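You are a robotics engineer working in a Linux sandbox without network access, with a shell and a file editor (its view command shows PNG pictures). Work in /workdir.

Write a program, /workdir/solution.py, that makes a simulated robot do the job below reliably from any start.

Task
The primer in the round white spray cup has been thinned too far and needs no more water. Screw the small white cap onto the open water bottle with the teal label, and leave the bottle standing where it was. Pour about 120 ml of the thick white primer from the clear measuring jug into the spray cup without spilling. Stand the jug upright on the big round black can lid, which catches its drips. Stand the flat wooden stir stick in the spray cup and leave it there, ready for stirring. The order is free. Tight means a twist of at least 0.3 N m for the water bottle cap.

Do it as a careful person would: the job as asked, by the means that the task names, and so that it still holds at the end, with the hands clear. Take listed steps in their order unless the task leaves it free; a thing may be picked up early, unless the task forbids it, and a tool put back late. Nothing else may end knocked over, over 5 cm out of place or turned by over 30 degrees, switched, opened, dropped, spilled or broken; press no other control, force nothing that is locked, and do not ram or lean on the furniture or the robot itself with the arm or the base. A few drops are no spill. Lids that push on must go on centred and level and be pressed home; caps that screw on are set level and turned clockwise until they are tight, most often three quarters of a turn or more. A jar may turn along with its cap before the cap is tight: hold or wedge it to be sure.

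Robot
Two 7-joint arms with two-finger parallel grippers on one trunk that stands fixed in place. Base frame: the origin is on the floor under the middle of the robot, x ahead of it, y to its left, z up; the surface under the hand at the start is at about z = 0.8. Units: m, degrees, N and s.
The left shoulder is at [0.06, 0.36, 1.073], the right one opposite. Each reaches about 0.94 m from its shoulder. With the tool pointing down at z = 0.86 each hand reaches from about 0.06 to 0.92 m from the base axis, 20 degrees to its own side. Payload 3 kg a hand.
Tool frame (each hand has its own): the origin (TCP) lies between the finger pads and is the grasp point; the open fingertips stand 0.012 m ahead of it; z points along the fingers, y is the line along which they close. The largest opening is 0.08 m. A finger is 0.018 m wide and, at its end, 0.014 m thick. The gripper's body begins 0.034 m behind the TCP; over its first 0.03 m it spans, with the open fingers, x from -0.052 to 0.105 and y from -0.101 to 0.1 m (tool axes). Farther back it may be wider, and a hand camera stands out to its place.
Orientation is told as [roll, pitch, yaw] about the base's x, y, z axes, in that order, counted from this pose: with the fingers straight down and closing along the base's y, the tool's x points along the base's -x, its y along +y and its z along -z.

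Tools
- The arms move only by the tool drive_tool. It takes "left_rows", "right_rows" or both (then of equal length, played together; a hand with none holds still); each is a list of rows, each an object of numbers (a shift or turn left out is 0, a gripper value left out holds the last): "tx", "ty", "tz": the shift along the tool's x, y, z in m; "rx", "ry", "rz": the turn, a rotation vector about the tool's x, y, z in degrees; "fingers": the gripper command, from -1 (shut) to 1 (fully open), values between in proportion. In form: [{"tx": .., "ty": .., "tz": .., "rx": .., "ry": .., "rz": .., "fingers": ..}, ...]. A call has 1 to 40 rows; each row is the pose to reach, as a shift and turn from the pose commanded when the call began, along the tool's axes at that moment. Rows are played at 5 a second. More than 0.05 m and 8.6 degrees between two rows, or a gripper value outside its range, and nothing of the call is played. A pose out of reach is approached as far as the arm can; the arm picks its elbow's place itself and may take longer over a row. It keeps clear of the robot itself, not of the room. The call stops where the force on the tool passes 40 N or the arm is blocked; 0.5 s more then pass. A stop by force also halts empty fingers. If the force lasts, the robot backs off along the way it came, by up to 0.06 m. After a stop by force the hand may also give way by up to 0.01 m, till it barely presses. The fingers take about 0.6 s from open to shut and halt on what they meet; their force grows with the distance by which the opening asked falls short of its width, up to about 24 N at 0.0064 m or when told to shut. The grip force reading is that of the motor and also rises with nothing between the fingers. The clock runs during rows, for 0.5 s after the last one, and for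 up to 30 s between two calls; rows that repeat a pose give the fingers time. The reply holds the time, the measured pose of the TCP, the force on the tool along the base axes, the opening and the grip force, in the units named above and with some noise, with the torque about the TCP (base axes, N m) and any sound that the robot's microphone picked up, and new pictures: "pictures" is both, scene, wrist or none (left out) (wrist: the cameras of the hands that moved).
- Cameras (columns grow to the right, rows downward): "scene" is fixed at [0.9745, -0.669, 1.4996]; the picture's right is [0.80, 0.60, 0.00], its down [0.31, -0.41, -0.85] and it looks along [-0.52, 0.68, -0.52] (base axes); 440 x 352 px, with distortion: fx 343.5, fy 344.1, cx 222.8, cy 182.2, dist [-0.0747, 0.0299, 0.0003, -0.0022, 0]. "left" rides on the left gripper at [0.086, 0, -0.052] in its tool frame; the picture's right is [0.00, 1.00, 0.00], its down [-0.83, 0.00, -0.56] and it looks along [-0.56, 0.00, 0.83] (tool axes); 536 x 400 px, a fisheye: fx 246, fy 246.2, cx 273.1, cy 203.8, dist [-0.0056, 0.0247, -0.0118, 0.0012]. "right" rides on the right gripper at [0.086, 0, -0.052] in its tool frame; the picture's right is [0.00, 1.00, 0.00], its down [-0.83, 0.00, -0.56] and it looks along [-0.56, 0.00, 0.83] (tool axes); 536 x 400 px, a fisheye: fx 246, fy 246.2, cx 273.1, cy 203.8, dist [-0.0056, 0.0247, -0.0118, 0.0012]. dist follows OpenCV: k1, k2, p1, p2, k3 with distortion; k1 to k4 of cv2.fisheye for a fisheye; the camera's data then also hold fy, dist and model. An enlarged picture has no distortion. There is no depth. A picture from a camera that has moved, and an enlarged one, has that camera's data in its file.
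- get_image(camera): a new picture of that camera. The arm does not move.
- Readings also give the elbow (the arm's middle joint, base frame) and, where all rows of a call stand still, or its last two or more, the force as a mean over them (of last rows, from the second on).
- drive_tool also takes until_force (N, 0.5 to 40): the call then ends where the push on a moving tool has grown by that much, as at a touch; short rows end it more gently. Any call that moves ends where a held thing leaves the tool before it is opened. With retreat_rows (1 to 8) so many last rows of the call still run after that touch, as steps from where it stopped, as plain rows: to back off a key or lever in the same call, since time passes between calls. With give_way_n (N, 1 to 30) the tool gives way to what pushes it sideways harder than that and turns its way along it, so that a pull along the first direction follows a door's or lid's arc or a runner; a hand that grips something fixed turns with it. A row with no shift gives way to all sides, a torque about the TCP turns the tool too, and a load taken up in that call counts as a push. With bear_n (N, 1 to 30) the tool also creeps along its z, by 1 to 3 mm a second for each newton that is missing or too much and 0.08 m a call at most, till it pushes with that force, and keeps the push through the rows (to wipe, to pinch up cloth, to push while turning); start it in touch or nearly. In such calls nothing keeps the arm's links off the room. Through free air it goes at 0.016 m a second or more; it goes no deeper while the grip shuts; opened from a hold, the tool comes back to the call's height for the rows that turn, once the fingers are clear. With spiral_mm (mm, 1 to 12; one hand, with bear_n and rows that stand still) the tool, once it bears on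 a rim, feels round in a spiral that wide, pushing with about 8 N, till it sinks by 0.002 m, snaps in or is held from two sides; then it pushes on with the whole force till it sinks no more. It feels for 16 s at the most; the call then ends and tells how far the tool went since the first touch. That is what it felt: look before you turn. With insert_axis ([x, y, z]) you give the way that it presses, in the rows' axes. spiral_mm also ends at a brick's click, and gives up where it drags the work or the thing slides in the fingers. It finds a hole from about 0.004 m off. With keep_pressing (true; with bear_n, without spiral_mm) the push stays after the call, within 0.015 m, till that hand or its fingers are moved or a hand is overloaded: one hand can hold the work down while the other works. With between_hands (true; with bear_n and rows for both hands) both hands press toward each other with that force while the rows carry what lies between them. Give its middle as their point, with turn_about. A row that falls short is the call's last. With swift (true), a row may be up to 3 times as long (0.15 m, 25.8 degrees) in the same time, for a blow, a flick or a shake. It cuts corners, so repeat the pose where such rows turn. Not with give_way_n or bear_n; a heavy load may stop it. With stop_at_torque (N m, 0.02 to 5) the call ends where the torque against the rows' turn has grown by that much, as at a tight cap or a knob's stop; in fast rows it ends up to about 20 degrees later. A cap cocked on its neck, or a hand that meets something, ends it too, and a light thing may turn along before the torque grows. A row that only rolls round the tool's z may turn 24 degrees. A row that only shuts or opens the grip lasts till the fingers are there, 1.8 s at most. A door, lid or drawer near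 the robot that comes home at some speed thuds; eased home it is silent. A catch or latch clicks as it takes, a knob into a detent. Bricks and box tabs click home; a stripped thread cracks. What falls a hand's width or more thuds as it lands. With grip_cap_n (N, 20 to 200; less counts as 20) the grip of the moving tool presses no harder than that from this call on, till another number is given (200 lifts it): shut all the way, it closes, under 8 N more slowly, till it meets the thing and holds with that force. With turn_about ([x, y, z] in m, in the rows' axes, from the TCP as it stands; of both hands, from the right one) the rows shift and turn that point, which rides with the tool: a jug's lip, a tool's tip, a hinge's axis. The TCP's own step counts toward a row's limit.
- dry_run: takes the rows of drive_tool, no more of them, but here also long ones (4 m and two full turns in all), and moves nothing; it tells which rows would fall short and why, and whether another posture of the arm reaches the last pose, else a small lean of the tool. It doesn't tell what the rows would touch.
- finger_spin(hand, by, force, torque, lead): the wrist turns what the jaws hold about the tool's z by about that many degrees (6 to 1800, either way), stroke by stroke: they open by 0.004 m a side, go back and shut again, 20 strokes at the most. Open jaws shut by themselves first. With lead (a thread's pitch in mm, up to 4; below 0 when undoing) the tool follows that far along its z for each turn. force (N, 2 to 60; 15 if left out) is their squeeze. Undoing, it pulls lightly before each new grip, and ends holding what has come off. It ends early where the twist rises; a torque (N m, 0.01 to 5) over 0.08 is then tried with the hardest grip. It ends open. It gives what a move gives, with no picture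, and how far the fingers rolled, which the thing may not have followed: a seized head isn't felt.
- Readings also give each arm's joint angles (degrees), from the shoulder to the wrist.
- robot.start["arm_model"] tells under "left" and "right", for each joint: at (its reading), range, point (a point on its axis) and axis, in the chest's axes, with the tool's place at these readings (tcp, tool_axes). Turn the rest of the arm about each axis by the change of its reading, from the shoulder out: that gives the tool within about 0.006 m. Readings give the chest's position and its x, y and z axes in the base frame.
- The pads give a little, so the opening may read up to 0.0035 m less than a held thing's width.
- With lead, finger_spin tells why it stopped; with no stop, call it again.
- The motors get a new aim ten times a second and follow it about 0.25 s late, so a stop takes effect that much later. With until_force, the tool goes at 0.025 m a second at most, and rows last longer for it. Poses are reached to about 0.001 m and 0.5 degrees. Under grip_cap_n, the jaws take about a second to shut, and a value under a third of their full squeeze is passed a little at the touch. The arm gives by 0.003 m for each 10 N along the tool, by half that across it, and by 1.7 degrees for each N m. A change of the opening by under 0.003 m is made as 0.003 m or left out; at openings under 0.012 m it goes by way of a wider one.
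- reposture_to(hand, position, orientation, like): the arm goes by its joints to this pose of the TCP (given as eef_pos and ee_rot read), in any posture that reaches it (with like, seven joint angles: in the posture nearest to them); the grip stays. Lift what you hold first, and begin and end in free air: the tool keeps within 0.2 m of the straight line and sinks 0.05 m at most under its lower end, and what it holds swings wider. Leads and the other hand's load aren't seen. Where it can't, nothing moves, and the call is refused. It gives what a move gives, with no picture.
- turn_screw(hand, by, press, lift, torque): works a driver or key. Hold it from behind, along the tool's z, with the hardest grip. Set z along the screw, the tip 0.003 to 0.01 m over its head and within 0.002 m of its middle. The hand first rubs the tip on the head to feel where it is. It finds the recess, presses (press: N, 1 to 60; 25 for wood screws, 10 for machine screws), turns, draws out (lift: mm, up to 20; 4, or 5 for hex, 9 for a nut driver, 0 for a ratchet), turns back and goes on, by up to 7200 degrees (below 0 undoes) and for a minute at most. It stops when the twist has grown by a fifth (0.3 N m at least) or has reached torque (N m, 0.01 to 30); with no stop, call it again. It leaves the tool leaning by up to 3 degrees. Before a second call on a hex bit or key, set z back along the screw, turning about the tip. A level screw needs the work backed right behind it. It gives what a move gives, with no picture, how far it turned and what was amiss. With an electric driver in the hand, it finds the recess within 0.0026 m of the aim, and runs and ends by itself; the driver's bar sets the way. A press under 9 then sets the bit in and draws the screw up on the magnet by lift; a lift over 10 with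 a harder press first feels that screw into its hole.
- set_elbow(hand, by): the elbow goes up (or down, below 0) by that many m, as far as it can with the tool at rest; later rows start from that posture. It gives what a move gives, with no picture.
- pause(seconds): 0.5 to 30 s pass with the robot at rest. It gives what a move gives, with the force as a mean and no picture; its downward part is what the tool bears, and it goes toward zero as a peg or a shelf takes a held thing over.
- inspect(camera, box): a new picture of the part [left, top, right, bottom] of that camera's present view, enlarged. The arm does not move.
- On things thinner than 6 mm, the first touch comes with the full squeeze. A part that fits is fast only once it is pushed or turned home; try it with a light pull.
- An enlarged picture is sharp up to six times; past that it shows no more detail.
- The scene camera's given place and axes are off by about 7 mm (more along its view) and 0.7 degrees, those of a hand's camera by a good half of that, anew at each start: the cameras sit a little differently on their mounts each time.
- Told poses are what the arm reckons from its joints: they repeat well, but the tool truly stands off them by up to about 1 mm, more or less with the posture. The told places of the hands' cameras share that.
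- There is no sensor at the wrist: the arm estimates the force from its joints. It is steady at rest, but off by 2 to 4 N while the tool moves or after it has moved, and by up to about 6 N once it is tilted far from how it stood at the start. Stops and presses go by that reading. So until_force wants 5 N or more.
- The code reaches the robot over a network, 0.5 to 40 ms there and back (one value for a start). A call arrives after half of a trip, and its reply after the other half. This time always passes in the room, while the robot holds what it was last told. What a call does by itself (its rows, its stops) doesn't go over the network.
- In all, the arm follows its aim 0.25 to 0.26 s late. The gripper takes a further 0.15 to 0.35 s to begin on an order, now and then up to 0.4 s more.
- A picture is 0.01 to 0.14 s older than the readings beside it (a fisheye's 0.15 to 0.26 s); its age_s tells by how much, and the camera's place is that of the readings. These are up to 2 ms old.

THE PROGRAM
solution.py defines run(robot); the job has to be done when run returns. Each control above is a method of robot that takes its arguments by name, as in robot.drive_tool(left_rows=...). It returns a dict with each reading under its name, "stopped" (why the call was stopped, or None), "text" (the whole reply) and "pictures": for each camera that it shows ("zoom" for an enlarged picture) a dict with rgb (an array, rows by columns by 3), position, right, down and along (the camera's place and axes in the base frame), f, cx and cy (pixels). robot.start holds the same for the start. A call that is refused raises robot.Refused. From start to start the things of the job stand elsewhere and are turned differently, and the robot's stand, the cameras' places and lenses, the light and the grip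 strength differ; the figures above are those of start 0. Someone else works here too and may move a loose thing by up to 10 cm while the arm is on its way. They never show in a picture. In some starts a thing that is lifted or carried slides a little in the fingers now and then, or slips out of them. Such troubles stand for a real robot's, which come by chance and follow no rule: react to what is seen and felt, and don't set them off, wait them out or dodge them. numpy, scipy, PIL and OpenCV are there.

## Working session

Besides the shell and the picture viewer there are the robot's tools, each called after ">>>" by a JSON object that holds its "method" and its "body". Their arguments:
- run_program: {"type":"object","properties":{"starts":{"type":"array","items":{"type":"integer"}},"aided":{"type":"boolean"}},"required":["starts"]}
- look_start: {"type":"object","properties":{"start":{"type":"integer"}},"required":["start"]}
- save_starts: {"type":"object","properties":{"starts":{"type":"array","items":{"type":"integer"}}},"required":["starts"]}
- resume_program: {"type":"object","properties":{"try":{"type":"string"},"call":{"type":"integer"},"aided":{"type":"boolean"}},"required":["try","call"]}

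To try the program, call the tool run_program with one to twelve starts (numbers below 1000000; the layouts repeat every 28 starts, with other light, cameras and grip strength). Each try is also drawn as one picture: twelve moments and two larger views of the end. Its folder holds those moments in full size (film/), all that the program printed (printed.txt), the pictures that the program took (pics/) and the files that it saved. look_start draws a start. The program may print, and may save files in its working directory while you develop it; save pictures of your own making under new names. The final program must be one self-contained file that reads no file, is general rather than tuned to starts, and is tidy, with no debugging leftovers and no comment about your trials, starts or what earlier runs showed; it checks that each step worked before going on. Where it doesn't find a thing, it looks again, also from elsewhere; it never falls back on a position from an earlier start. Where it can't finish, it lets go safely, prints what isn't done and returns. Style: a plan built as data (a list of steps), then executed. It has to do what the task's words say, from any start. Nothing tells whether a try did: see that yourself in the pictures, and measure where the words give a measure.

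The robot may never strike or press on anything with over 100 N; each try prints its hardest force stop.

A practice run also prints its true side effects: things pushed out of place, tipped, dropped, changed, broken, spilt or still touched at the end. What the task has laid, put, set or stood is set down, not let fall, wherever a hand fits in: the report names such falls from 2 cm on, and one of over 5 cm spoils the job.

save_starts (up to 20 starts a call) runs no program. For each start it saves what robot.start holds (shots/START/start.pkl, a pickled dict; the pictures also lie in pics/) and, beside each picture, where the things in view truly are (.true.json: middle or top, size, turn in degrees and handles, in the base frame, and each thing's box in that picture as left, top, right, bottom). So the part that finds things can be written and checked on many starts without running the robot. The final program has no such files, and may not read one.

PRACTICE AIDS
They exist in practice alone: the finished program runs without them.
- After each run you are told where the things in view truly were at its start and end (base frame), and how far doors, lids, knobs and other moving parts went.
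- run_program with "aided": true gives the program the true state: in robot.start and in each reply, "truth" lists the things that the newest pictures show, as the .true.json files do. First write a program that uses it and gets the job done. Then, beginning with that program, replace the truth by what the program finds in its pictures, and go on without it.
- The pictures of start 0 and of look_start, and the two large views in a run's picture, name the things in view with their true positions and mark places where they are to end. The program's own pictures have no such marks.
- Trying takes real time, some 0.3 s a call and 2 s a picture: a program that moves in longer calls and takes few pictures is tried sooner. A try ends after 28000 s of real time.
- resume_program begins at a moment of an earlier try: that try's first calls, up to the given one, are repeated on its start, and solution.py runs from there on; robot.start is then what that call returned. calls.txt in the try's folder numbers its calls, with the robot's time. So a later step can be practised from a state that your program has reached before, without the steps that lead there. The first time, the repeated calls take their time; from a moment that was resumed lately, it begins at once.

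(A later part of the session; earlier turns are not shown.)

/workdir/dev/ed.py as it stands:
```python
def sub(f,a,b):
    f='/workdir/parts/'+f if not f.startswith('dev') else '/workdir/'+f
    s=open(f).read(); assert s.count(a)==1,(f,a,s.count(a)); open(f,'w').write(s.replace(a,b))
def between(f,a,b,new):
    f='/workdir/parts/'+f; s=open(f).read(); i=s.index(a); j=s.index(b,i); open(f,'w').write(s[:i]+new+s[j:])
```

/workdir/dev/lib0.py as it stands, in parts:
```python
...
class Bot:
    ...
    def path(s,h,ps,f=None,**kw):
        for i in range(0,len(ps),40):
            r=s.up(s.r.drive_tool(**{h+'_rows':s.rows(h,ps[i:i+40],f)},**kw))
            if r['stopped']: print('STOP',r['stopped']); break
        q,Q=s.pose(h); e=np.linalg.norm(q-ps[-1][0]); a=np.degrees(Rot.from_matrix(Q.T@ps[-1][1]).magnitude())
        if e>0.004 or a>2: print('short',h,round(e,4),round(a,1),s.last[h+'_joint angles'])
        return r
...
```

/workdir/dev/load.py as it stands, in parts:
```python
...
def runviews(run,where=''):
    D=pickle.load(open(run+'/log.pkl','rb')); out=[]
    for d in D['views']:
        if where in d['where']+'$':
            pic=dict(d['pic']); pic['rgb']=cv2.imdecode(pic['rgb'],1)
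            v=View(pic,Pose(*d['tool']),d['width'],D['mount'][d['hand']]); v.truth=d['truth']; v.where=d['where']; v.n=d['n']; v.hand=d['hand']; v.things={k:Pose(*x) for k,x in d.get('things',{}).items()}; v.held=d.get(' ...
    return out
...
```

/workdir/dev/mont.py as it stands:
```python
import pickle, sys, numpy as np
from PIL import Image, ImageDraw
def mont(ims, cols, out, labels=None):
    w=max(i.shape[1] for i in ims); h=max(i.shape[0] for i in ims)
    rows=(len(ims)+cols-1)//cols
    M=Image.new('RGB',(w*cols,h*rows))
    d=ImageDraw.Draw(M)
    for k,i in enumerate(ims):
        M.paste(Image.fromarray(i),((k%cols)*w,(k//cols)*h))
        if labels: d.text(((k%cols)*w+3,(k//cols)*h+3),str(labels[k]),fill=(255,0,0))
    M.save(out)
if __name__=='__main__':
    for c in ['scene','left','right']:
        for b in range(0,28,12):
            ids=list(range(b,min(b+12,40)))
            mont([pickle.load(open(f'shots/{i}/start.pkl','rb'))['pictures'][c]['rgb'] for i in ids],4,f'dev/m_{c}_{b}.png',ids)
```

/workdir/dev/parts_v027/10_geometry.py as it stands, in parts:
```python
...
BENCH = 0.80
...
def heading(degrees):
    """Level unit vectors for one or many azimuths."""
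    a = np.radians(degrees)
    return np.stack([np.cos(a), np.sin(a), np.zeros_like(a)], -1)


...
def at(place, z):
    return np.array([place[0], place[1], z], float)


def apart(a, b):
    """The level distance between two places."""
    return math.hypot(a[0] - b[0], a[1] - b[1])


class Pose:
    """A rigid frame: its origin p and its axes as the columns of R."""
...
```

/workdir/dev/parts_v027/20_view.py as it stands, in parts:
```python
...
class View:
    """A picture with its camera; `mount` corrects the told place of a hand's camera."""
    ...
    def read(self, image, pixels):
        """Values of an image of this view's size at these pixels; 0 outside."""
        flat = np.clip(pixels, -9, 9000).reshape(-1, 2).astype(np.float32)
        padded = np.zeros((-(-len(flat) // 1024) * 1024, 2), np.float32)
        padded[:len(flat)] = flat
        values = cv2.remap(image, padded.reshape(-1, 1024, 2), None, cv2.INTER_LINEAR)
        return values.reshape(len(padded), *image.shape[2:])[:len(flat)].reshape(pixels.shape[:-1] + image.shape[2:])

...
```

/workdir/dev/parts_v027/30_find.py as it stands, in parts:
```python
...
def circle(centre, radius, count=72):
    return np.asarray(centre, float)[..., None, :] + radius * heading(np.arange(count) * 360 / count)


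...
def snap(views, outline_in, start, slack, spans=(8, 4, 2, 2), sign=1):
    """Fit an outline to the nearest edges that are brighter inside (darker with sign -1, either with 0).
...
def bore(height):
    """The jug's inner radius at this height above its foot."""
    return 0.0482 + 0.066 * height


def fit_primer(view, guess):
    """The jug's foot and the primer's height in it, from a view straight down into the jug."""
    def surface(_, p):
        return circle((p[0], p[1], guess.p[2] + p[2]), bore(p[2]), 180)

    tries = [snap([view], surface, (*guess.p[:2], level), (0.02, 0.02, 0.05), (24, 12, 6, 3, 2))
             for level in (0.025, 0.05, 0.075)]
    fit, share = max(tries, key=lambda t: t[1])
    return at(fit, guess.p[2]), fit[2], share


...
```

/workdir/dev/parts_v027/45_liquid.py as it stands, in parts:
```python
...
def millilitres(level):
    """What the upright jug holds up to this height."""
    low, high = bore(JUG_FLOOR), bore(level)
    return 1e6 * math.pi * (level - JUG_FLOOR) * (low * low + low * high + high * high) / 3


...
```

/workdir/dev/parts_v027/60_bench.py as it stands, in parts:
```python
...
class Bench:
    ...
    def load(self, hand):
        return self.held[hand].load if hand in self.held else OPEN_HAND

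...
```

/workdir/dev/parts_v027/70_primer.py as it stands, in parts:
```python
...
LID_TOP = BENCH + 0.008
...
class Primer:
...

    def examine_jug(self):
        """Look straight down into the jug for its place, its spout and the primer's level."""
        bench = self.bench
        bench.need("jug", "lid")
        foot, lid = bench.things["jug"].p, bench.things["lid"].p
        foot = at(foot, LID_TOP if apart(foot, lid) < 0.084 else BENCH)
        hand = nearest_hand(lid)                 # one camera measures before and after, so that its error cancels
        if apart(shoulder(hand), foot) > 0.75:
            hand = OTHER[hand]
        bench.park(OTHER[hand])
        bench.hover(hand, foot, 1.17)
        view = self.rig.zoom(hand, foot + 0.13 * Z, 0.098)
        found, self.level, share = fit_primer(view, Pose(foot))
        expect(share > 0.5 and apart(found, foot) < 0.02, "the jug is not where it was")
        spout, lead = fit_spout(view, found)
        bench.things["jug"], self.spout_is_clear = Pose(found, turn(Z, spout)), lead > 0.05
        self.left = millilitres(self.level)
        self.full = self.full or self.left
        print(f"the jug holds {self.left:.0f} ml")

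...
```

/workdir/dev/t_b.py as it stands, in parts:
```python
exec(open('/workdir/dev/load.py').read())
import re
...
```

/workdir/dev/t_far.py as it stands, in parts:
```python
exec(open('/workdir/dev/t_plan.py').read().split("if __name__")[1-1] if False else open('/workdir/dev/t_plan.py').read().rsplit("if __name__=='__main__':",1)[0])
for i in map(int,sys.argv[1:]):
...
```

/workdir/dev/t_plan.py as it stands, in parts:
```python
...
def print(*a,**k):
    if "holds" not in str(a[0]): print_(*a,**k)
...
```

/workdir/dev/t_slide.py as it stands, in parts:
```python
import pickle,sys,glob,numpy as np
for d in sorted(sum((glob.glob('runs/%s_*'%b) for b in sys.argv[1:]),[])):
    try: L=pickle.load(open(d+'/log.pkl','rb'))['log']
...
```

```bash
cd /workdir; cat dev/load.py; cat > dev/t_jugviews.py <<'EOF'
exec(open('/workdir/dev/load.py').read())
D=pickle.load(open(sys.argv[1]+'/log.pkl','rb')); ims=[]
for d in D['views']:
    if d['where'].endswith('examine_jug'):
        im=cv2.imdecode(d['pic']['rgb'],1)[...,::-1].copy(); im=cv2.resize(im,(380,380)); cv2.putText(im,str(d['n']),(5,20),0,0.7,(0,0,255),2); ims.append(im)
while len(ims)%3: ims.append(ims[0]*0)
cv2.imwrite('/tmp/jv.png',np.vstack([np.hstack(ims[i:i+3]) for i in range(0,len(ims),3)]))
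EOF
python dev/t_jugviews.py runs/027_start161
```

```text
import glob, pickle, sys, time, os
from PIL import Image, ImageDraw
for _f in sorted(glob.glob('/workdir/parts/*.py')): exec(compile(open(_f).read(),_f,'exec'))
np.set_printoptions(precision=4,suppress=True,linewidth=200)
sys.path.insert(0,'/workdir/dev')
from mont import mont
def toolpose(d): return Pose(d['pos'],Rotation.from_euler('xyz',d['rot'],degrees=True).as_matrix()@DOWN)
def mkview(d,mount=np.zeros(6)): return View(d['pic'],toolpose(d),d['width'],mount)
def dataset(run):
    data=pickle.load(open(run+'/data.pkl','rb'))
    mf=run+'/mount.pkl'
    if not os.path.exists(mf):
        pickle.dump({h:calibrate([mkview(d) for d in data if d['hand']==h and d['tag'].startswith('survey')])[0] for h in('left','right')},open(mf,'wb'))
    m=pickle.load(open(mf,'rb'))
    V={}
    for d in data:
        v=mkview(d,m[d['hand']]); v.truth=d['truth']; V[d['tag']+(d['hand'][0] if d['tag'].startswith('survey') else '')]=v
    return V,data[-1]['truth']
def draw(v,pts=(),col=(255,0,0),img=None,sc=1):
    im=np.clip(v.rgb,0,255).astype(np.uint8).copy() if img is None else img
    if sc!=1 and img is None: im=cv2.resize(im,None,fx=sc,fy=sc,interpolation=cv2.INTER_CUBIC)
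    if len(pts):
        for u in (v.project(np.asarray(pts).reshape(-1,3))+0.5)*sc-0.5:
            if np.all(np.abs(u)<5000): cv2.circle(im,(int(round(u[0])),int(round(u[1]))),0,col,-1)
    return im
def runviews(run,where=''):
    D=pickle.load(open(run+'/log.pkl','rb')); out=[]
    for d in D['views']:
        if where in d['where']+'$':
            pic=dict(d['pic']); pic['rgb']=cv2.imdecode(pic['rgb'],1)
            v=View(pic,Pose(*d['tool']),d['width'],D['mount'][d['hand']]); v.truth=d['truth']; v.where=d['where']; v.n=d['n']; v.hand=d['hand']; v.things={k:Pose(*x) for k,x in d.get('things',{}).items()}; v.held=d.get('held'); out.append(v)
    return out
def u8(v,sc=1): return cv2.resize(np.clip(v.rgb,0,255).astype(np.uint8),None,fx=sc,fy=sc,interpolation=cv2.INTER_AREA)
```

View /tmp/jv.png

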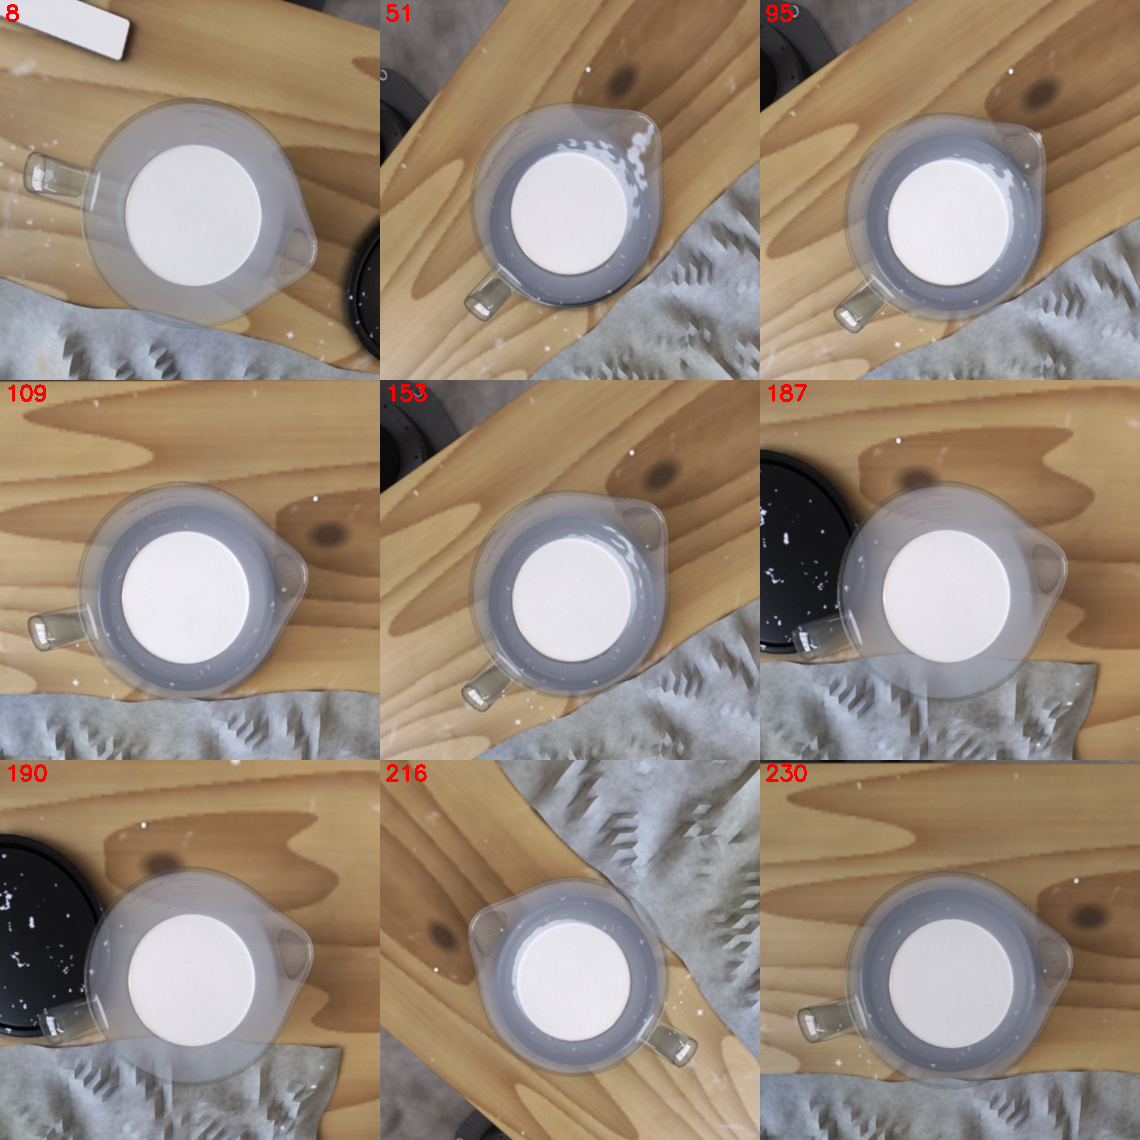

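```bash
cd /workdir; sed -n 1,127p parts/20_view.py
```

```text
# ----------------------------------------------------------------------------- pictures

class View:
    """A picture with its camera; `mount` corrects the told place of a hand's camera."""

    def __init__(self, picture, tool, opening=0.08, mount=np.zeros(6)):
        self.rgb = np.asarray(picture["rgb"], np.float32)
        axes = np.column_stack([picture[k] for k in ("right", "down", "along")])
        self.told = Pose(picture["position"], Rotation.from_matrix(axes).as_matrix())
        self.pose = self.told.nudged(mount)
        self.focal = np.array([picture["f"], picture.get("fy", picture["f"])])
        self.centre = np.array([picture["cx"], picture["cy"]]) - 0.5      # counted from the first pixel's middle
        self.model, self.dist = picture.get("model"), picture.get("dist")
        self.tool, self.opening = tool, opening
        self.clear = self._within_lens()                       # 1 where nothing is in the way
        self._hide_hand()
        self.pale = blur(self.rgb[..., 1:].mean(-1), 0.8)      # green and blue set white off from wood best
        self._tones = {}

    def project(self, points):
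        x, y, z = np.moveaxis((np.asarray(points, float) - self.pose.p) @ self.pose.R, -1, 0)
        if self.model == "fisheye":
            r = np.hypot(x, y) + 1e-12
            t = np.minimum(np.arctan2(r, z), 1.5)
            gain = t * np.polyval([*self.dist[3::-1], 1], t * t) / r
        else:
            gain = 1 / np.maximum(z, 1e-4)
        return np.stack([x * gain, y * gain], -1) * self.focal + self.centre

    def _within_lens(self):
        height, width = self.rgb.shape[:2]
        clear = np.zeros((height, width), np.uint8)
        clear[2:-2, 2:-2] = 1
        if self.model == "fisheye":
            v, u = np.mgrid[:height, :width]
            clear[np.hypot(u - self.centre[0], v - self.centre[1]) > 0.485 * width] = 0
        return clear

    def _hide_hand(self):
        half = self.opening / 2
        boxes = [((-0.03, 0.022), (y, y + 0.02), (-0.06, -0.033)) for y in np.arange(-0.1, 0.09, 0.02)]
        for side in (-1, 1):
            boxes.append(((-0.011, 0.011), (side * (half - 0.002), side * (half + 0.016)), (-0.014, 0.014)))
            boxes.append(((-0.013, 0.013), (side * (half + 0.002), side * (half + 0.028)), (-0.034, -0.008)))
        for box in boxes:
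            self.hide(self.tool @ np.array(list(itertools.product(*box))))

    def hide(self, points):
        """Leave out the part of the picture that a body with these points covers."""
        corners = np.clip(self.project(points), -9000, 9000).astype(np.int32)
        cv2.fillConvexPoly(self.clear, cv2.convexHull(corners), 0)

    def read(self, image, pixels):
        """Values of an image of this view's size at these pixels; 0 outside."""
        flat = np.clip(pixels, -9, 9000).reshape(-1, 2).astype(np.float32)
        padded = np.zeros((-(-len(flat) // 1024) * 1024, 2), np.float32)
        padded[:len(flat)] = flat
        values = cv2.remap(image, padded.reshape(-1, 1024, 2), None, cv2.INTER_LINEAR)
        return values.reshape(len(padded), *image.shape[2:])[:len(flat)].reshape(pixels.shape[:-1] + image.shape[2:])

    def tones(self, reach):
        """Log colours, smoothed for comparing pixels that lie `reach` to each side of an edge."""
        if reach not in self._tones:
            self._tones[reach] = np.log(blur(self.rgb, 0.4 * reach) + 15)
        return self._tones[reach]

    def sample(self, points):
        """The colours at these points of the room, and whether the view shows them."""
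        pixels = self.project(points)
        return self.read(self.rgb, pixels), self.read(self.clear, pixels) > 0


def grid(x_range, y_range, step, z=BENCH):
    x, y = np.meshgrid(np.arange(*x_range, step), np.arange(*y_range, step), indexing="ij")
    return np.stack([x, y, np.full_like(x, z)], -1)


def around(place, reach):
    """The ranges of x and y within this reach of a place."""
    return [(middle - reach, middle + reach) for middle in place[:2]]


def blur(image, sigma):
    return cv2.GaussianBlur(np.asarray(image, np.float32), (0, 0), sigma)


def woodiness(rgb):
    return (rgb[..., 0] - rgb[..., 2]) / (rgb[..., 0] + 10)


def calibrate(views):
    """The correction of one camera's mount that makes the bench's grain agree in all its views."""
    step = 0.002
    points = grid((0.2, 0.9), (-0.75, 0.75), step)
    mount = np.zeros(6)
    prior = np.diag(1 / np.array([0.005] * 3 + [0.01] * 3) ** 2)
    for sigma in (3.0, 3.0, 2.0, 2.0, 1.2, 1.2, 1.0, 1.0):
        layers = []
        for view in views:
            view.pose = view.told.nudged(mount)
            rgb, seen = view.sample(points)
            ray = points - view.pose.p
            wood = seen & (woodiness(cv2.blur(rgb, (3, 3))) > 0.15) & (unit(ray)[..., 2] < -0.55)
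            grey = np.log(rgb[..., 1] + rgb[..., 2] + 20)
            fine, broad = (blur(grey * wood, s) / (blur(wood, s) + 1e-6) for s in (sigma, 3 * sigma + 1))
            grain = fine - broad
            grain /= np.sqrt(blur(grain * grain * wood, 10) / (blur(wood, 10) + 1e-6)) + 0.005
            gx, gy = np.gradient(grain, step)
            pull = np.stack([gx, gy, -(gx * ray[..., 0] + gy * ray[..., 1]) / ray[..., 2]], -1)
            slope = -np.concatenate([pull @ view.pose.R, np.cross(ray, pull) @ view.pose.R], -1)
            layers.append((grain, slope, blur(wood, 2 + sigma) > 0.97))
        normal, push, agreement = prior.copy(), -prior @ mount, []
        for (grain_a, slope_a, ok_a), (grain_b, slope_b, ok_b) in itertools.combinations(layers, 2):
            both = ok_a & ok_b
            error, slope = (grain_a - grain_b)[both], (slope_a - slope_b)[both]
            local = blur((grain_a - grain_b) ** 2 * both, 6)[both]
            weight = 0.05 / (0.1 + local + error ** 2)
            normal += (slope.T * weight) @ slope
            push -= slope.T @ (weight * error)
            agreement.append(error)
        mount = mount + np.linalg.solve(normal, push)
    for view in views:
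        view.pose = view.told.nudged(mount)
    errors = np.abs(np.concatenate(agreement))
    return mount, len(errors) > 3000 and np.median(errors) < 0.5
```

```bash
cd /workdir; sed -n 1,320p parts/30_find.py
```

```text
# ----------------------------------------------------------------------------- finding things

# Round things as (radius, height) along their outside, from the foot up.
PROFILES = {
    "cup": [(0.0677 - 4.8 * (h - 0.038) ** 2, h) for h in np.linspace(0.002, 0.104, 18)] + [(0.0388, 0.118)],
    "bottle": [(0.027, 0.0), (0.0305, 0.008), (0.031, 0.075), (0.031, 0.125), (0.0295, 0.14), (0.0255, 0.158),
               (0.0165, 0.184), (0.015, 0.202)],
    "jug": [(0.048, 0.003), (0.0512, 0.048)],        # the primer in it, which is all that stands out
    "used jug": [(0.048, 0.003), (0.0502, 0.031)],
    "can": [(0.083, 0.0), (0.084, 0.188)],
    "lid": [(0.084, 0.0), (0.084, 0.007)],
    "cap": [(0.015, 0.0), (0.015, 0.01)],
    "fitted cap": [(0.0153, 0.0), (0.0153, 0.01)],
}
CUP_MOUTH, CUP_FLOOR, CUP_TOP = 0.0322, BENCH + 0.007, BENCH + 0.121
BOTTLE_TOP, CAP_HEIGHT = BENCH + 0.199, 0.01
STICK_LENGTH = 0.305
RIM_REST = 0.029                                 # from the cup's axis to a stick that leans flat on its rim
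# Half the stick's width along its length, from the painted paddle's tip to the grip's end.
STICK_WIDTHS = [(0.0, 0.014), (0.212, 0.014), (0.232, 0.0108), (0.252, 0.0108), (0.272, 0.014), (0.305, 0.014)]
JUG_TOP, SPOUT_TIP = 0.145, 0.072
WORK_AREA = ((0.12, 1.02), (-0.62, 0.6))


def silhouette(eye, feet, profile, count):
    """The outlines, seen from `eye`, of a round thing that stands at each of `feet`."""
    r, z = np.transpose(profile)
    feet = np.asarray(feet, float)[..., None, :]
    sight = feet + z.mean() * Z - eye
    distance = np.linalg.norm(sight, axis=-1, keepdims=True)
    sight = sight / distance
    across = unit(np.cross(sight, Z) + 1e-9 * X)
    a = np.radians((np.arange(count) + 0.5) * 360 / count)[:, None]
    around = across * np.cos(a) + np.cross(sight, across) * np.sin(a)
    spread = 0.0
    for _ in range(3):
        normal = around - spread * sight
        level = np.hypot(normal[..., :1], normal[..., 1:2]) + 1e-9
        reach = level * r + normal[..., 2:] * (z - z.mean())
        spread = reach.max(-1, keepdims=True) / distance
    best = reach.argmax(-1)[..., None]
    return feet + normal / level * r[best] * (X + Y) + z[best] * Z


def circle(centre, radius, count=72):
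    return np.asarray(centre, float)[..., None, :] + radius * heading(np.arange(count) * 360 / count)


def edge_steps(view, outline, reach, parts=1, closed=True):
    """Log colours just inside and just outside an outline, and the visible length (px) of each piece."""
    pixels = view.project(outline)
    edge = np.roll(pixels, -1, -2) - pixels
    sense = np.sign((pixels[..., 0] * edge[..., 1] - pixels[..., 1] * edge[..., 0]).sum(-1))
    if not closed:
        pixels, edge = pixels[..., :-1, :], edge[..., :-1, :]
    length = np.linalg.norm(edge, axis=-1) + 1e-9
    out = np.stack([edge[..., 1], -edge[..., 0]], -1) * (sense[..., None] / length)[..., None]
    shares = (np.arange(parts) + 0.5) / parts
    middle = np.concatenate([pixels + s * edge for s in shares], -2)
    out, length = np.concatenate([out] * parts, -2), np.concatenate([length] * parts, -1)
    tones = view.tones(reach)
    seen = view.read(view.clear, middle) > 0
    return view.read(tones, middle - reach * out), view.read(tones, middle + reach * out), length * seen, length


def teal(tone):
    return (tone[..., 1] + tone[..., 2]) / 2 - tone[..., 0]


def whiter(inside, outside):
    neutral = np.exp(-(np.ptp(inside, axis=-1) / 0.45) ** 2)
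    return np.tanh((inside - outside)[..., 1:].mean(-1) / 0.25) * neutral


def paler(inside, outside):
    return np.tanh((inside - outside)[..., 1:].mean(-1) / 0.25)


def white_on_wood(inside, outside):
    warm = np.clip((outside[..., 0] - outside[..., 2]) / 0.15, 0, 1)
    return whiter(inside, outside) * (0.7 + 0.3 * warm)       # the cloth's folds have many white spots


def darker(inside, outside):
    return np.tanh((outside - inside).mean(-1) / 0.7)


def bluer(inside, outside):
    return np.tanh((teal(inside) - teal(outside)) / 0.3)


def greener(inside, outside):
    return darker(inside, outside) * (0.5 + 0.5 * np.tanh((inside[..., 1] - inside[..., 0]) / 0.15))


CUES = {"cup": whiter, "jug": whiter, "used jug": whiter, "cap": white_on_wood, "fitted cap": whiter,
        "lid": darker, "bottle": bluer, "can": greener}


def evidence(views, outline_in, cue, reach, parts=1):
    """How well (-1 to 1) an outline stands out, over the views that show it."""
    total = weight = 0.0
    for view in views:
        inside, outside, seen, length = edge_steps(view, outline_in(view), reach, parts)
        size = np.minimum(length.sum(-1) / parts / 100, 1.5) / length.sum(-1)
        total = total + (cue(inside, outside) * seen).sum(-1) * size
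        weight = weight + seen.sum(-1) * size
    return total / (weight + 0.12 * len(views) ** 0.5)


def climb(score, start, steps, tolerance=0.03):
    """The parameters near `start` at which the score peaks, and the score there."""
    start, steps = np.asarray(start, float), np.asarray(steps, float)
    simplex = np.vstack([np.zeros(len(start)), np.eye(len(start))])
    best = optimize.minimize(lambda v: -score(start + v * steps), simplex[0], method="Nelder-Mead",
                             options={"initial_simplex": simplex, "xatol": tolerance, "fatol": 1e-3})
    return start + best.x * steps, -best.fun


def peaks(scores, places, count, spacing):
    """The best few places that lie at least `spacing` apart."""
    scores, places, found = scores.ravel().copy(), places.reshape(-1, 3), []
    for _ in range(count):
        found.append(places[scores.argmax()])
        scores[np.linalg.norm(places - found[-1], axis=1) < spacing] = -np.inf
    return found


def spot(views, name, area=WORK_AREA, taken=()):
    """The foot of a round thing within an area and its evidence; `taken` lists (place, radius) to leave out."""
    profile, cue = PROFILES[name], CUES[name]
    small, parts = name == "cap", 3 if name in ("bottle", "can") else 1
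    step = 0.005 if small else 0.01
    scale = max(1.0, min(v.focal[0] for v in views) / 250)

    def score(feet, count, reach, parts):
        return evidence(views, lambda v: silhouette(v.pose.p, feet, profile, count), cue, reach * scale, parts)

    feet = grid(*area, step)
    scores = score(feet, 6 if small else 12, 2.5 if small else 3.5, 1)
    for place, radius in taken:
        scores[np.hypot(*np.moveaxis((feet - place)[..., :2], -1, 0)) < radius] = -1
    tries = [climb(lambda xy: score(at(xy, BENCH), 36, 2.0, parts), foot[:2], [step / 2] * 2, 0.1)
             for foot in peaks(scores, feet, 4, 0.03)]
    xy, strength = max(tries, key=lambda t: t[1])
    return Pose(at(xy, BENCH)), strength


def snap(views, outline_in, start, slack, spans=(8, 4, 2, 2), sign=1):
    """Fit an outline to the nearest edges that are brighter inside (darker with sign -1, either with 0).

    `outline_in(view, parameters)` gives its points; `slack` is how far each parameter may be off.
    Returns the parameters and the share of the visible outline that lies on such an edge.
    """
    fit, slack = np.array(start, float), np.asarray(slack, float)
    share = 0.0
    for span in spans:
        offsets = np.arange(-span - 1, span + 1.01, 0.5)
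        slopes, misses, weights = [], [], []
        for view in views:
            pixels = view.project(outline_in(view, fit))
            along = np.roll(pixels, -1, 0) - np.roll(pixels, 1, 0)
            sense = np.sign(np.sum(pixels[:, 0] * along[:, 1] - pixels[:, 1] * along[:, 0]))
            out = sense * unit(np.stack([along[:, 1], -along[:, 0]], -1) + 1e-9)
            probes = pixels[:, None] + offsets[:, None] * out[:, None]
            tone = view.read(view.pale, probes)
            fall = sign * (tone[:, :-2] - tone[:, 2:]) / (tone.mean(1, keepdims=True) + 15)
            if not sign:
                tone = view.read(view.tones(2), probes)
                fall = np.linalg.norm(tone[:, :-2] - tone[:, 2:], axis=-1) / 1.7
            rank = np.arange(len(pixels))
            best = 1 + (fall * np.exp(-0.5 * (offsets[1:-1] / span) ** 2))[:, 1:-1].argmax(1)
            before, peak, after = (fall[rank, best + k] for k in (-1, 0, 1))
            bend = np.minimum(before + after - 2 * peak, -1e-6)
            miss = offsets[1:-1][best] + 0.5 * np.clip(0.5 * (before - after) / bend, -1, 1)
            seen = view.read(view.clear, probes).all(1)
            moved = [view.project(outline_in(view, fit + 0.01 * step)) - pixels for step in np.diag(slack)]
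            slopes.append(100 * np.einsum("pnk,nk->np", np.array(moved), out)[seen])
            misses.append(miss[seen])
            weights.append(np.clip(peak[seen] / 0.04 - 0.3, 0, 1))
        slope, miss, weight = (np.concatenate(part) for part in (slopes, misses, weights))
        if len(miss) < 12:
            return fit, 0.0
        step = np.zeros(len(fit))
        for width in np.geomspace(span, max(0.15 * span, 0.5), 8):
            trust = weight / (1 + ((miss - slope @ step) / width) ** 2) ** 2
            step = np.linalg.solve((slope.T * trust) @ slope + np.eye(len(fit)),
                                   slope.T @ (trust * miss) - (fit - start) / slack)
        fit += step * slack
        share = np.mean((np.abs(miss - slope @ step) < 1.0) & (weight > 0.4))
    return fit, share


def densify(corners, spacing):
    """Points at about this spacing along a closed polygon."""
    corners = np.asarray(corners, float)
    return np.concatenate([np.linspace(a, b, max(1, round(np.linalg.norm(b - a) / spacing)), endpoint=False)
                           for a, b in zip(corners, np.roll(corners, -1, 0))])


def lying(x, y, yaw, z=BENCH):
    return Pose((x, y, z), turn(Z, yaw))


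def yaw_of(pose):
    return azimuth(pose.R[:, 0])


STICK_OUTLINE = densify([(x, -w, 0.003) for x, w in STICK_WIDTHS] + [(x, w, 0.003) for x, w in STICK_WIDTHS[::-1]], 0.004)


def spot_stick(views, area=WORK_AREA):
    """The stick on the bench (origin at the paddle's tip, x toward the grip) and its evidence."""
    step = 0.004
    points = grid(*[(low - 0.16, high + 0.16) for low, high in area], step)
    layers = []
    for view in views:
        rgb, seen = view.sample(points)
        seen &= unit(points - view.pose.p)[..., 2] < -0.45
        layers.append((np.log(blur(rgb[..., 1:].mean(-1), 0.7) + 15), ndimage.binary_erosion(seen, iterations=2)))
    tries = []
    for yaw in range(0, 180, 5):
        along, across = heading(yaw)[:2], heading(yaw + 90)[:2] * 0.024 / step
        line = np.zeros((73, 73), np.float32)
        cv2.line(line, *(tuple(np.rint(36 + k * along[::-1]).astype(int)) for k in (-36, 36)), 1)
        total, count = 0.0, 0.5
        for tone, seen in layers:
            sides = [np.roll(tone, np.rint(k * across).astype(int), (0, 1)) for k in (-1, 1)]
            total, count = total + np.clip(tone - np.maximum(*sides), -0.1, 0.3) * seen, count + seen
        ridge = cv2.filter2D((total / count).astype(np.float32), -1, line / line.sum())[40:-40, 40:-40]
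        tries.append((ridge.max(), yaw, points[40:-40, 40:-40].reshape(-1, 3)[ridge.argmax()]))
    tries.sort(key=lambda t: -t[0])
    others = [t for t in tries if abs(wrap(2 * (t[1] - tries[0][1]))) > 40]
    scale = max(1.0, min(v.focal[0] for v in views) / 250)
    centred = STICK_OUTLINE - STICK_LENGTH / 2 * X

    def score(fit):
        return evidence(views, lambda v: lying(*fit) @ centred, paler, 2.0 * scale)

    starts = [(*(middle + shift * heading(yaw))[:2], yaw)
              for _, yaw, middle in (tries[0], others[0]) for shift in (-0.04, -0.015, 0, 0.015, 0.04)]
    fit, strength = max((climb(score, start, (0.004, 0.004, 2), 0.1) for start in starts), key=lambda t: t[1])
    ends = []
    for end in (1, -1):
        samples = [view.sample(lying(*fit) @ (end * np.linspace(0.03, 0.14, 12)[:, None] * X)) for view in views]
        ends.append(np.median(np.concatenate([woodiness(rgb)[seen] for rgb, seen in samples] + [[0]])))
    return lying(fit[0], fit[1], fit[2] + 180 * (ends[0] < ends[1])) @ Pose(-STICK_LENGTH / 2 * X), strength


def fit_stick(views, guess):
    fit, share = snap(views, lambda v, p: lying(*p) @ STICK_OUTLINE, (*guess.p[:2], yaw_of(guess)), (0.01, 0.01, 3))
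    return lying(*fit), share


def fit_held_stick(view, guess):
    """The held stick in the tool's frame, near `guess`; it pivots easily about the line between the fingers."""
    def placed(p):
        pivot = 0.011 * Z
        return Pose(pivot + p[:3], turn(Y, p[3]) @ turn(Z, p[4])) @ Pose(-pivot) @ guess

    tries = [snap([view], lambda v, p: v.tool @ placed(p) @ STICK_OUTLINE, (0, 0, 0, pitch, 0),
                  (0.004, 0.001, 0.001, 3, 1), (8, 4, 3, 2), 0) for pitch in (0, -3, 3, -7, 7, -12, 12)]
    fit, share = max(tries, key=lambda t: t[1])
    return placed(fit), share


def leaning_stick(cup, way, lean):
    """The stick standing on the cup's floor and leaning on its rim toward the azimuth `way`."""
    rim = Pose(at(cup.p, CUP_TOP) + RIM_REST * heading(way), turn(Z, way) @ turn(Y, lean - 90))
    return rim @ Pose((CUP_FLOOR - CUP_TOP) / math.cos(math.radians(lean)) * X)


def spot_stood_stick(before, after, cup):
    """The evidence that a stick rises out of the cup, at any lean, in the later of two views from one place."""
    exposure = np.median(after.tones(2), axis=(0, 1)) - np.median(before.tones(2), axis=(0, 1))

    def change(points):
        old, new = (view.read(view.tones(2), view.project(points)) for view in (before, after))
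        seen = after.sample(points)[1] & before.sample(points)[1]
        return np.tanh(np.linalg.norm(new - old - exposure, axis=-1) / 0.25) * seen

    spine = np.linspace(0.17, STICK_LENGTH - 0.005, 20)[:, None] * X
    spines = np.array([leaning_stick(cup, way, lean) @ spine for way in range(0, 360, 3) for lean in range(44)])
    aside = 0.03 * unit(np.cross(cup.p - after.pose.p, Z))
    return (change(spines) - np.maximum(change(spines + aside), change(spines - aside))).mean(-1).max()


def standing(name, base):
    """The outline of a round thing whose foot is at this height, for `snap` to shift."""
    return lambda view, place: silhouette(view.pose.p, at(place, base), PROFILES[name], 120)


def fit_round(view, name, guess):
    """The exact foot of a round thing near `guess`, and the evidence for it there."""
    base, cue, reach = guess.p[2], CUES[name], view.focal[0] / 125
    outline, feet = standing(name, base), grid(*around(guess.p, 0.016), 0.001, base).reshape(-1, 3)
    scores = evidence([view], lambda v: silhouette(v.pose.p, feet, PROFILES[name], 24), cue, reach)
    fit, _ = snap([view], outline, feet[scores.argmax(), :2], (0.01, 0.01), (12, 6, 3, 2, 2))
    return Pose(at(fit, base)), evidence([view], lambda v: outline(v, fit), cue, reach)


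def ring_contrast(view, cap, first, second):
    """How much paler (as a log ratio) the cap's upper end is at the first radius than at the second."""
    tones = [view.read(view.pale, view.project(circle(cap.p + CAP_HEIGHT * Z, radius))) + 15 for radius in (first, second)]
    return np.median(np.log(tones[0] / tones[1]))


def fit_cup(view, guess):
    """The cup's foot, by its outline and then by its mouth, and the evidence for it."""
    cup, strength = fit_round(view, "cup", guess)
    fit, _ = snap([view], lambda v, p: circle(at(p, CUP_TOP), CUP_MOUTH, 120), cup.p[:2], (0.002, 0.002), (8, 4, 3, 2), -1)
    return Pose(at(fit, BENCH)), strength


def bore(height):
    """The jug's inner radius at this height above its foot."""
    return 0.0482 + 0.066 * height
```

```bash
cd /workdir; cat > dev/t_level.py <<'EOF'
exec(open('/workdir/dev/load.py').read())
# collect all top views of the jug into one cache
if not os.path.exists('/tmp/levelviews.pkl'):
    out=[]
    for run in sorted(sum([glob.glob('runs/%s_*'%b) for b in ('017','020','025','027')],[])):
        D=pickle.load(open(run+'/log.pkl','rb'))
        for d in D['views']:
            if d['where'].endswith('examine_jug') and 'jug' in d['things']: out.append((run[5:].replace('_start','_'),d,D['mount'][d['hand']]))
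    pickle.dump(out,open('/tmp/levelviews.pkl','wb'))
def views():
    for name,d,m in pickle.load(open('/tmp/levelviews.pkl','rb')):
        pic=dict(d['pic']); pic['rgb']=cv2.imdecode(pic['rgb'],1); v=View(pic,Pose(*d['tool']),d['width'],m)
        foot,lid=d['things']['jug'][0],d['things']['lid'][0]
        yield name+':%d'%d['n'],v,at(foot,LID_TOP if apart(foot,lid)<0.084 else BENCH)
if __name__=='__main__':
    n=0
    for name,v,foot in views():
        surface=lambda _,p:circle((p[0],p[1],foot[2]+p[2]),bore(p[2]),180); n+=1
        T=[snap([v],surface,(*foot[:2],l),(0.02,0.02,0.05),(24,12,6,3,2)) for l in (0.025,0.05,0.075)]
        f,s=max(T,key=lambda t:t[1])
        if s<0.8 or apart(f,foot)>0.012: print(name,' | '.join('%.0fml s%.2f d%.0f'%(millilitres(f[2]),s,1000*apart(f,foot)) for f,s in T))
    print(n)
EOF
python dev/t_level.py
```

```text
027_155:54 267ml s0.43 d2 | 335ml s0.41 d4 | 266ml s0.41 d2
027_161:95 439ml s0.49 d3 | 440ml s0.49 d3 | 439ml s0.47 d3
027_161:153 437ml s0.51 d3 | 437ml s0.52 d3 | 438ml s0.50 d3
027_161:216 414ml s0.49 d2 | 414ml s0.46 d2 | 415ml s0.49 d2
165
```

```bash
cd /workdir; cat > /tmp/e2.py <<'EOF'
import sys; sys.path.insert(0,'dev')
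from ed import *
sub('30_find.py','''    tries = [snap([view], surface, (*guess.p[:2], level), (0.02, 0.02, 0.05), (24, 12, 6, 3, 2))
             for level in (0.025, 0.05, 0.075)]
    fit, share = max(tries, key=lambda t: t[1])
''','''    def best(starts, spans):
        return max((snap([view], surface, start, (0.02, 0.02, 0.05), spans) for start in starts), key=lambda t: t[1])

    rough, _ = best([(*guess.p[:2], level) for level in (0.025, 0.05, 0.075)], (24, 12, 6, 3, 2))
    inward = [(0, 0, 0)] + [at(0.001 * heading(way), -0.007) for way in range(0, 360, 60)]
    fit, share = best(rough + inward, (4, 3, 2, 2))       # streaks on the wall can make the surface seem wider
''')
EOF
python /tmp/e2.py; cat > dev/t_level2.py <<'EOF'
exec(open('/workdir/dev/t_level.py').read().split("if __name__")[0])
S=[]
for name,v,foot in views():
    surface=lambda _,p:circle((p[0],p[1],foot[2]+p[2]),bore(p[2]),180)
    f,s=max([snap([v],surface,(*foot[:2],l),(0.02,0.02,0.05),(24,12,6,3,2)) for l in (0.025,0.05,0.075)],key=lambda t:t[1])
    t0=time.time(); p,l,q=fit_primer(v,Pose(foot)); S.append(q)
    if q<0.85 or abs(millilitres(l)-millilitres(f[2]))>1.5: print(name,'%.0f s%.2f -> %.0f s%.2f'%(millilitres(f[2]),s,millilitres(l),q))
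print(np.percentile(S,[0,5,25,50]),time.time()-t0)
EOF
python dev/t_level2.py
```

```text
027_155:54 267 s0.43 -> 212 s1.00
027_161:95 439 s0.49 -> 373 s0.96
027_161:153 437 s0.52 -> 350 s1.00
027_161:216 415 s0.49 -> 342 s0.93
[0.8889 0.9789 1.     1.    ] 0.02743053436279297
```

```bash
cd /workdir; python - <<'EOF'
import pickle,glob,json
for run in sorted(glob.glob('runs/026_*'))[:6]:
    L=pickle.load(open(run+'/log.pkl','rb'))['log']
    z=[c['truth']['measuring jug'] for c in L if 'measuring jug' in c['truth']]
    print(run,z[0]['centre'],z[-1]['centre'],z[-1]['tilt'],L[-1]['truth']['primer can lid']['centre'])
print(z[-1]); print(L[-1]['truth']['primer can lid']); print(L[-1]['truth']['spray cup'])
EOF
```

```text
runs/026_start114 [0.39, 0.029, 0.872] [0.392, 0.269, 0.881] 0 [0.38, 0.28, 0.804]
runs/026_start118 [0.51, 0.115, 0.872] [0.479, 0.317, 0.881] 0 [0.48, 0.329, 0.804]
runs/026_start120 [0.338, 0.196, 0.872] [0.446, 0.383, 0.881] 0 [0.43, 0.38, 0.804]
runs/026_start122 [0.413, 0.066, 0.872] [0.437, 0.317, 0.881] 0 [0.43, 0.33, 0.804]
runs/026_start127 [0.47, -0.003, 0.872] [0.476, 0.319, 0.881] 0 [0.48, 0.33, 0.804]
runs/026_start133 [0.574, 0.032, 0.872] [0.583, 0.266, 0.881] 0 [0.58, 0.28, 0.804]
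{'name': 'measuring jug', 'centre': [0.583, 0.266, 0.881], 'size': [0.173, 0.12, 0.145], 'yaw': -77.0, 'tilt': 0, 'foot_top_z': [0.809, 0.954], 'handles': [[0.601, 0.187, 0.889]]}
{'name': 'primer can lid', 'centre': [0.58, 0.28, 0.804], 'size': [0.168, 0.168, 0.009], 'yaw': -90.0, 'tilt': 0, 'foot_top_z': [0.8, 0.809]}
{'name': 'spray cup', 'centre': [0.859, 0.008, 0.86], 'size': [0.131, 0.131, 0.119], 'yaw': -149.0, 'tilt': 0, 'foot_top_z': [0.801, 0.92]}
```

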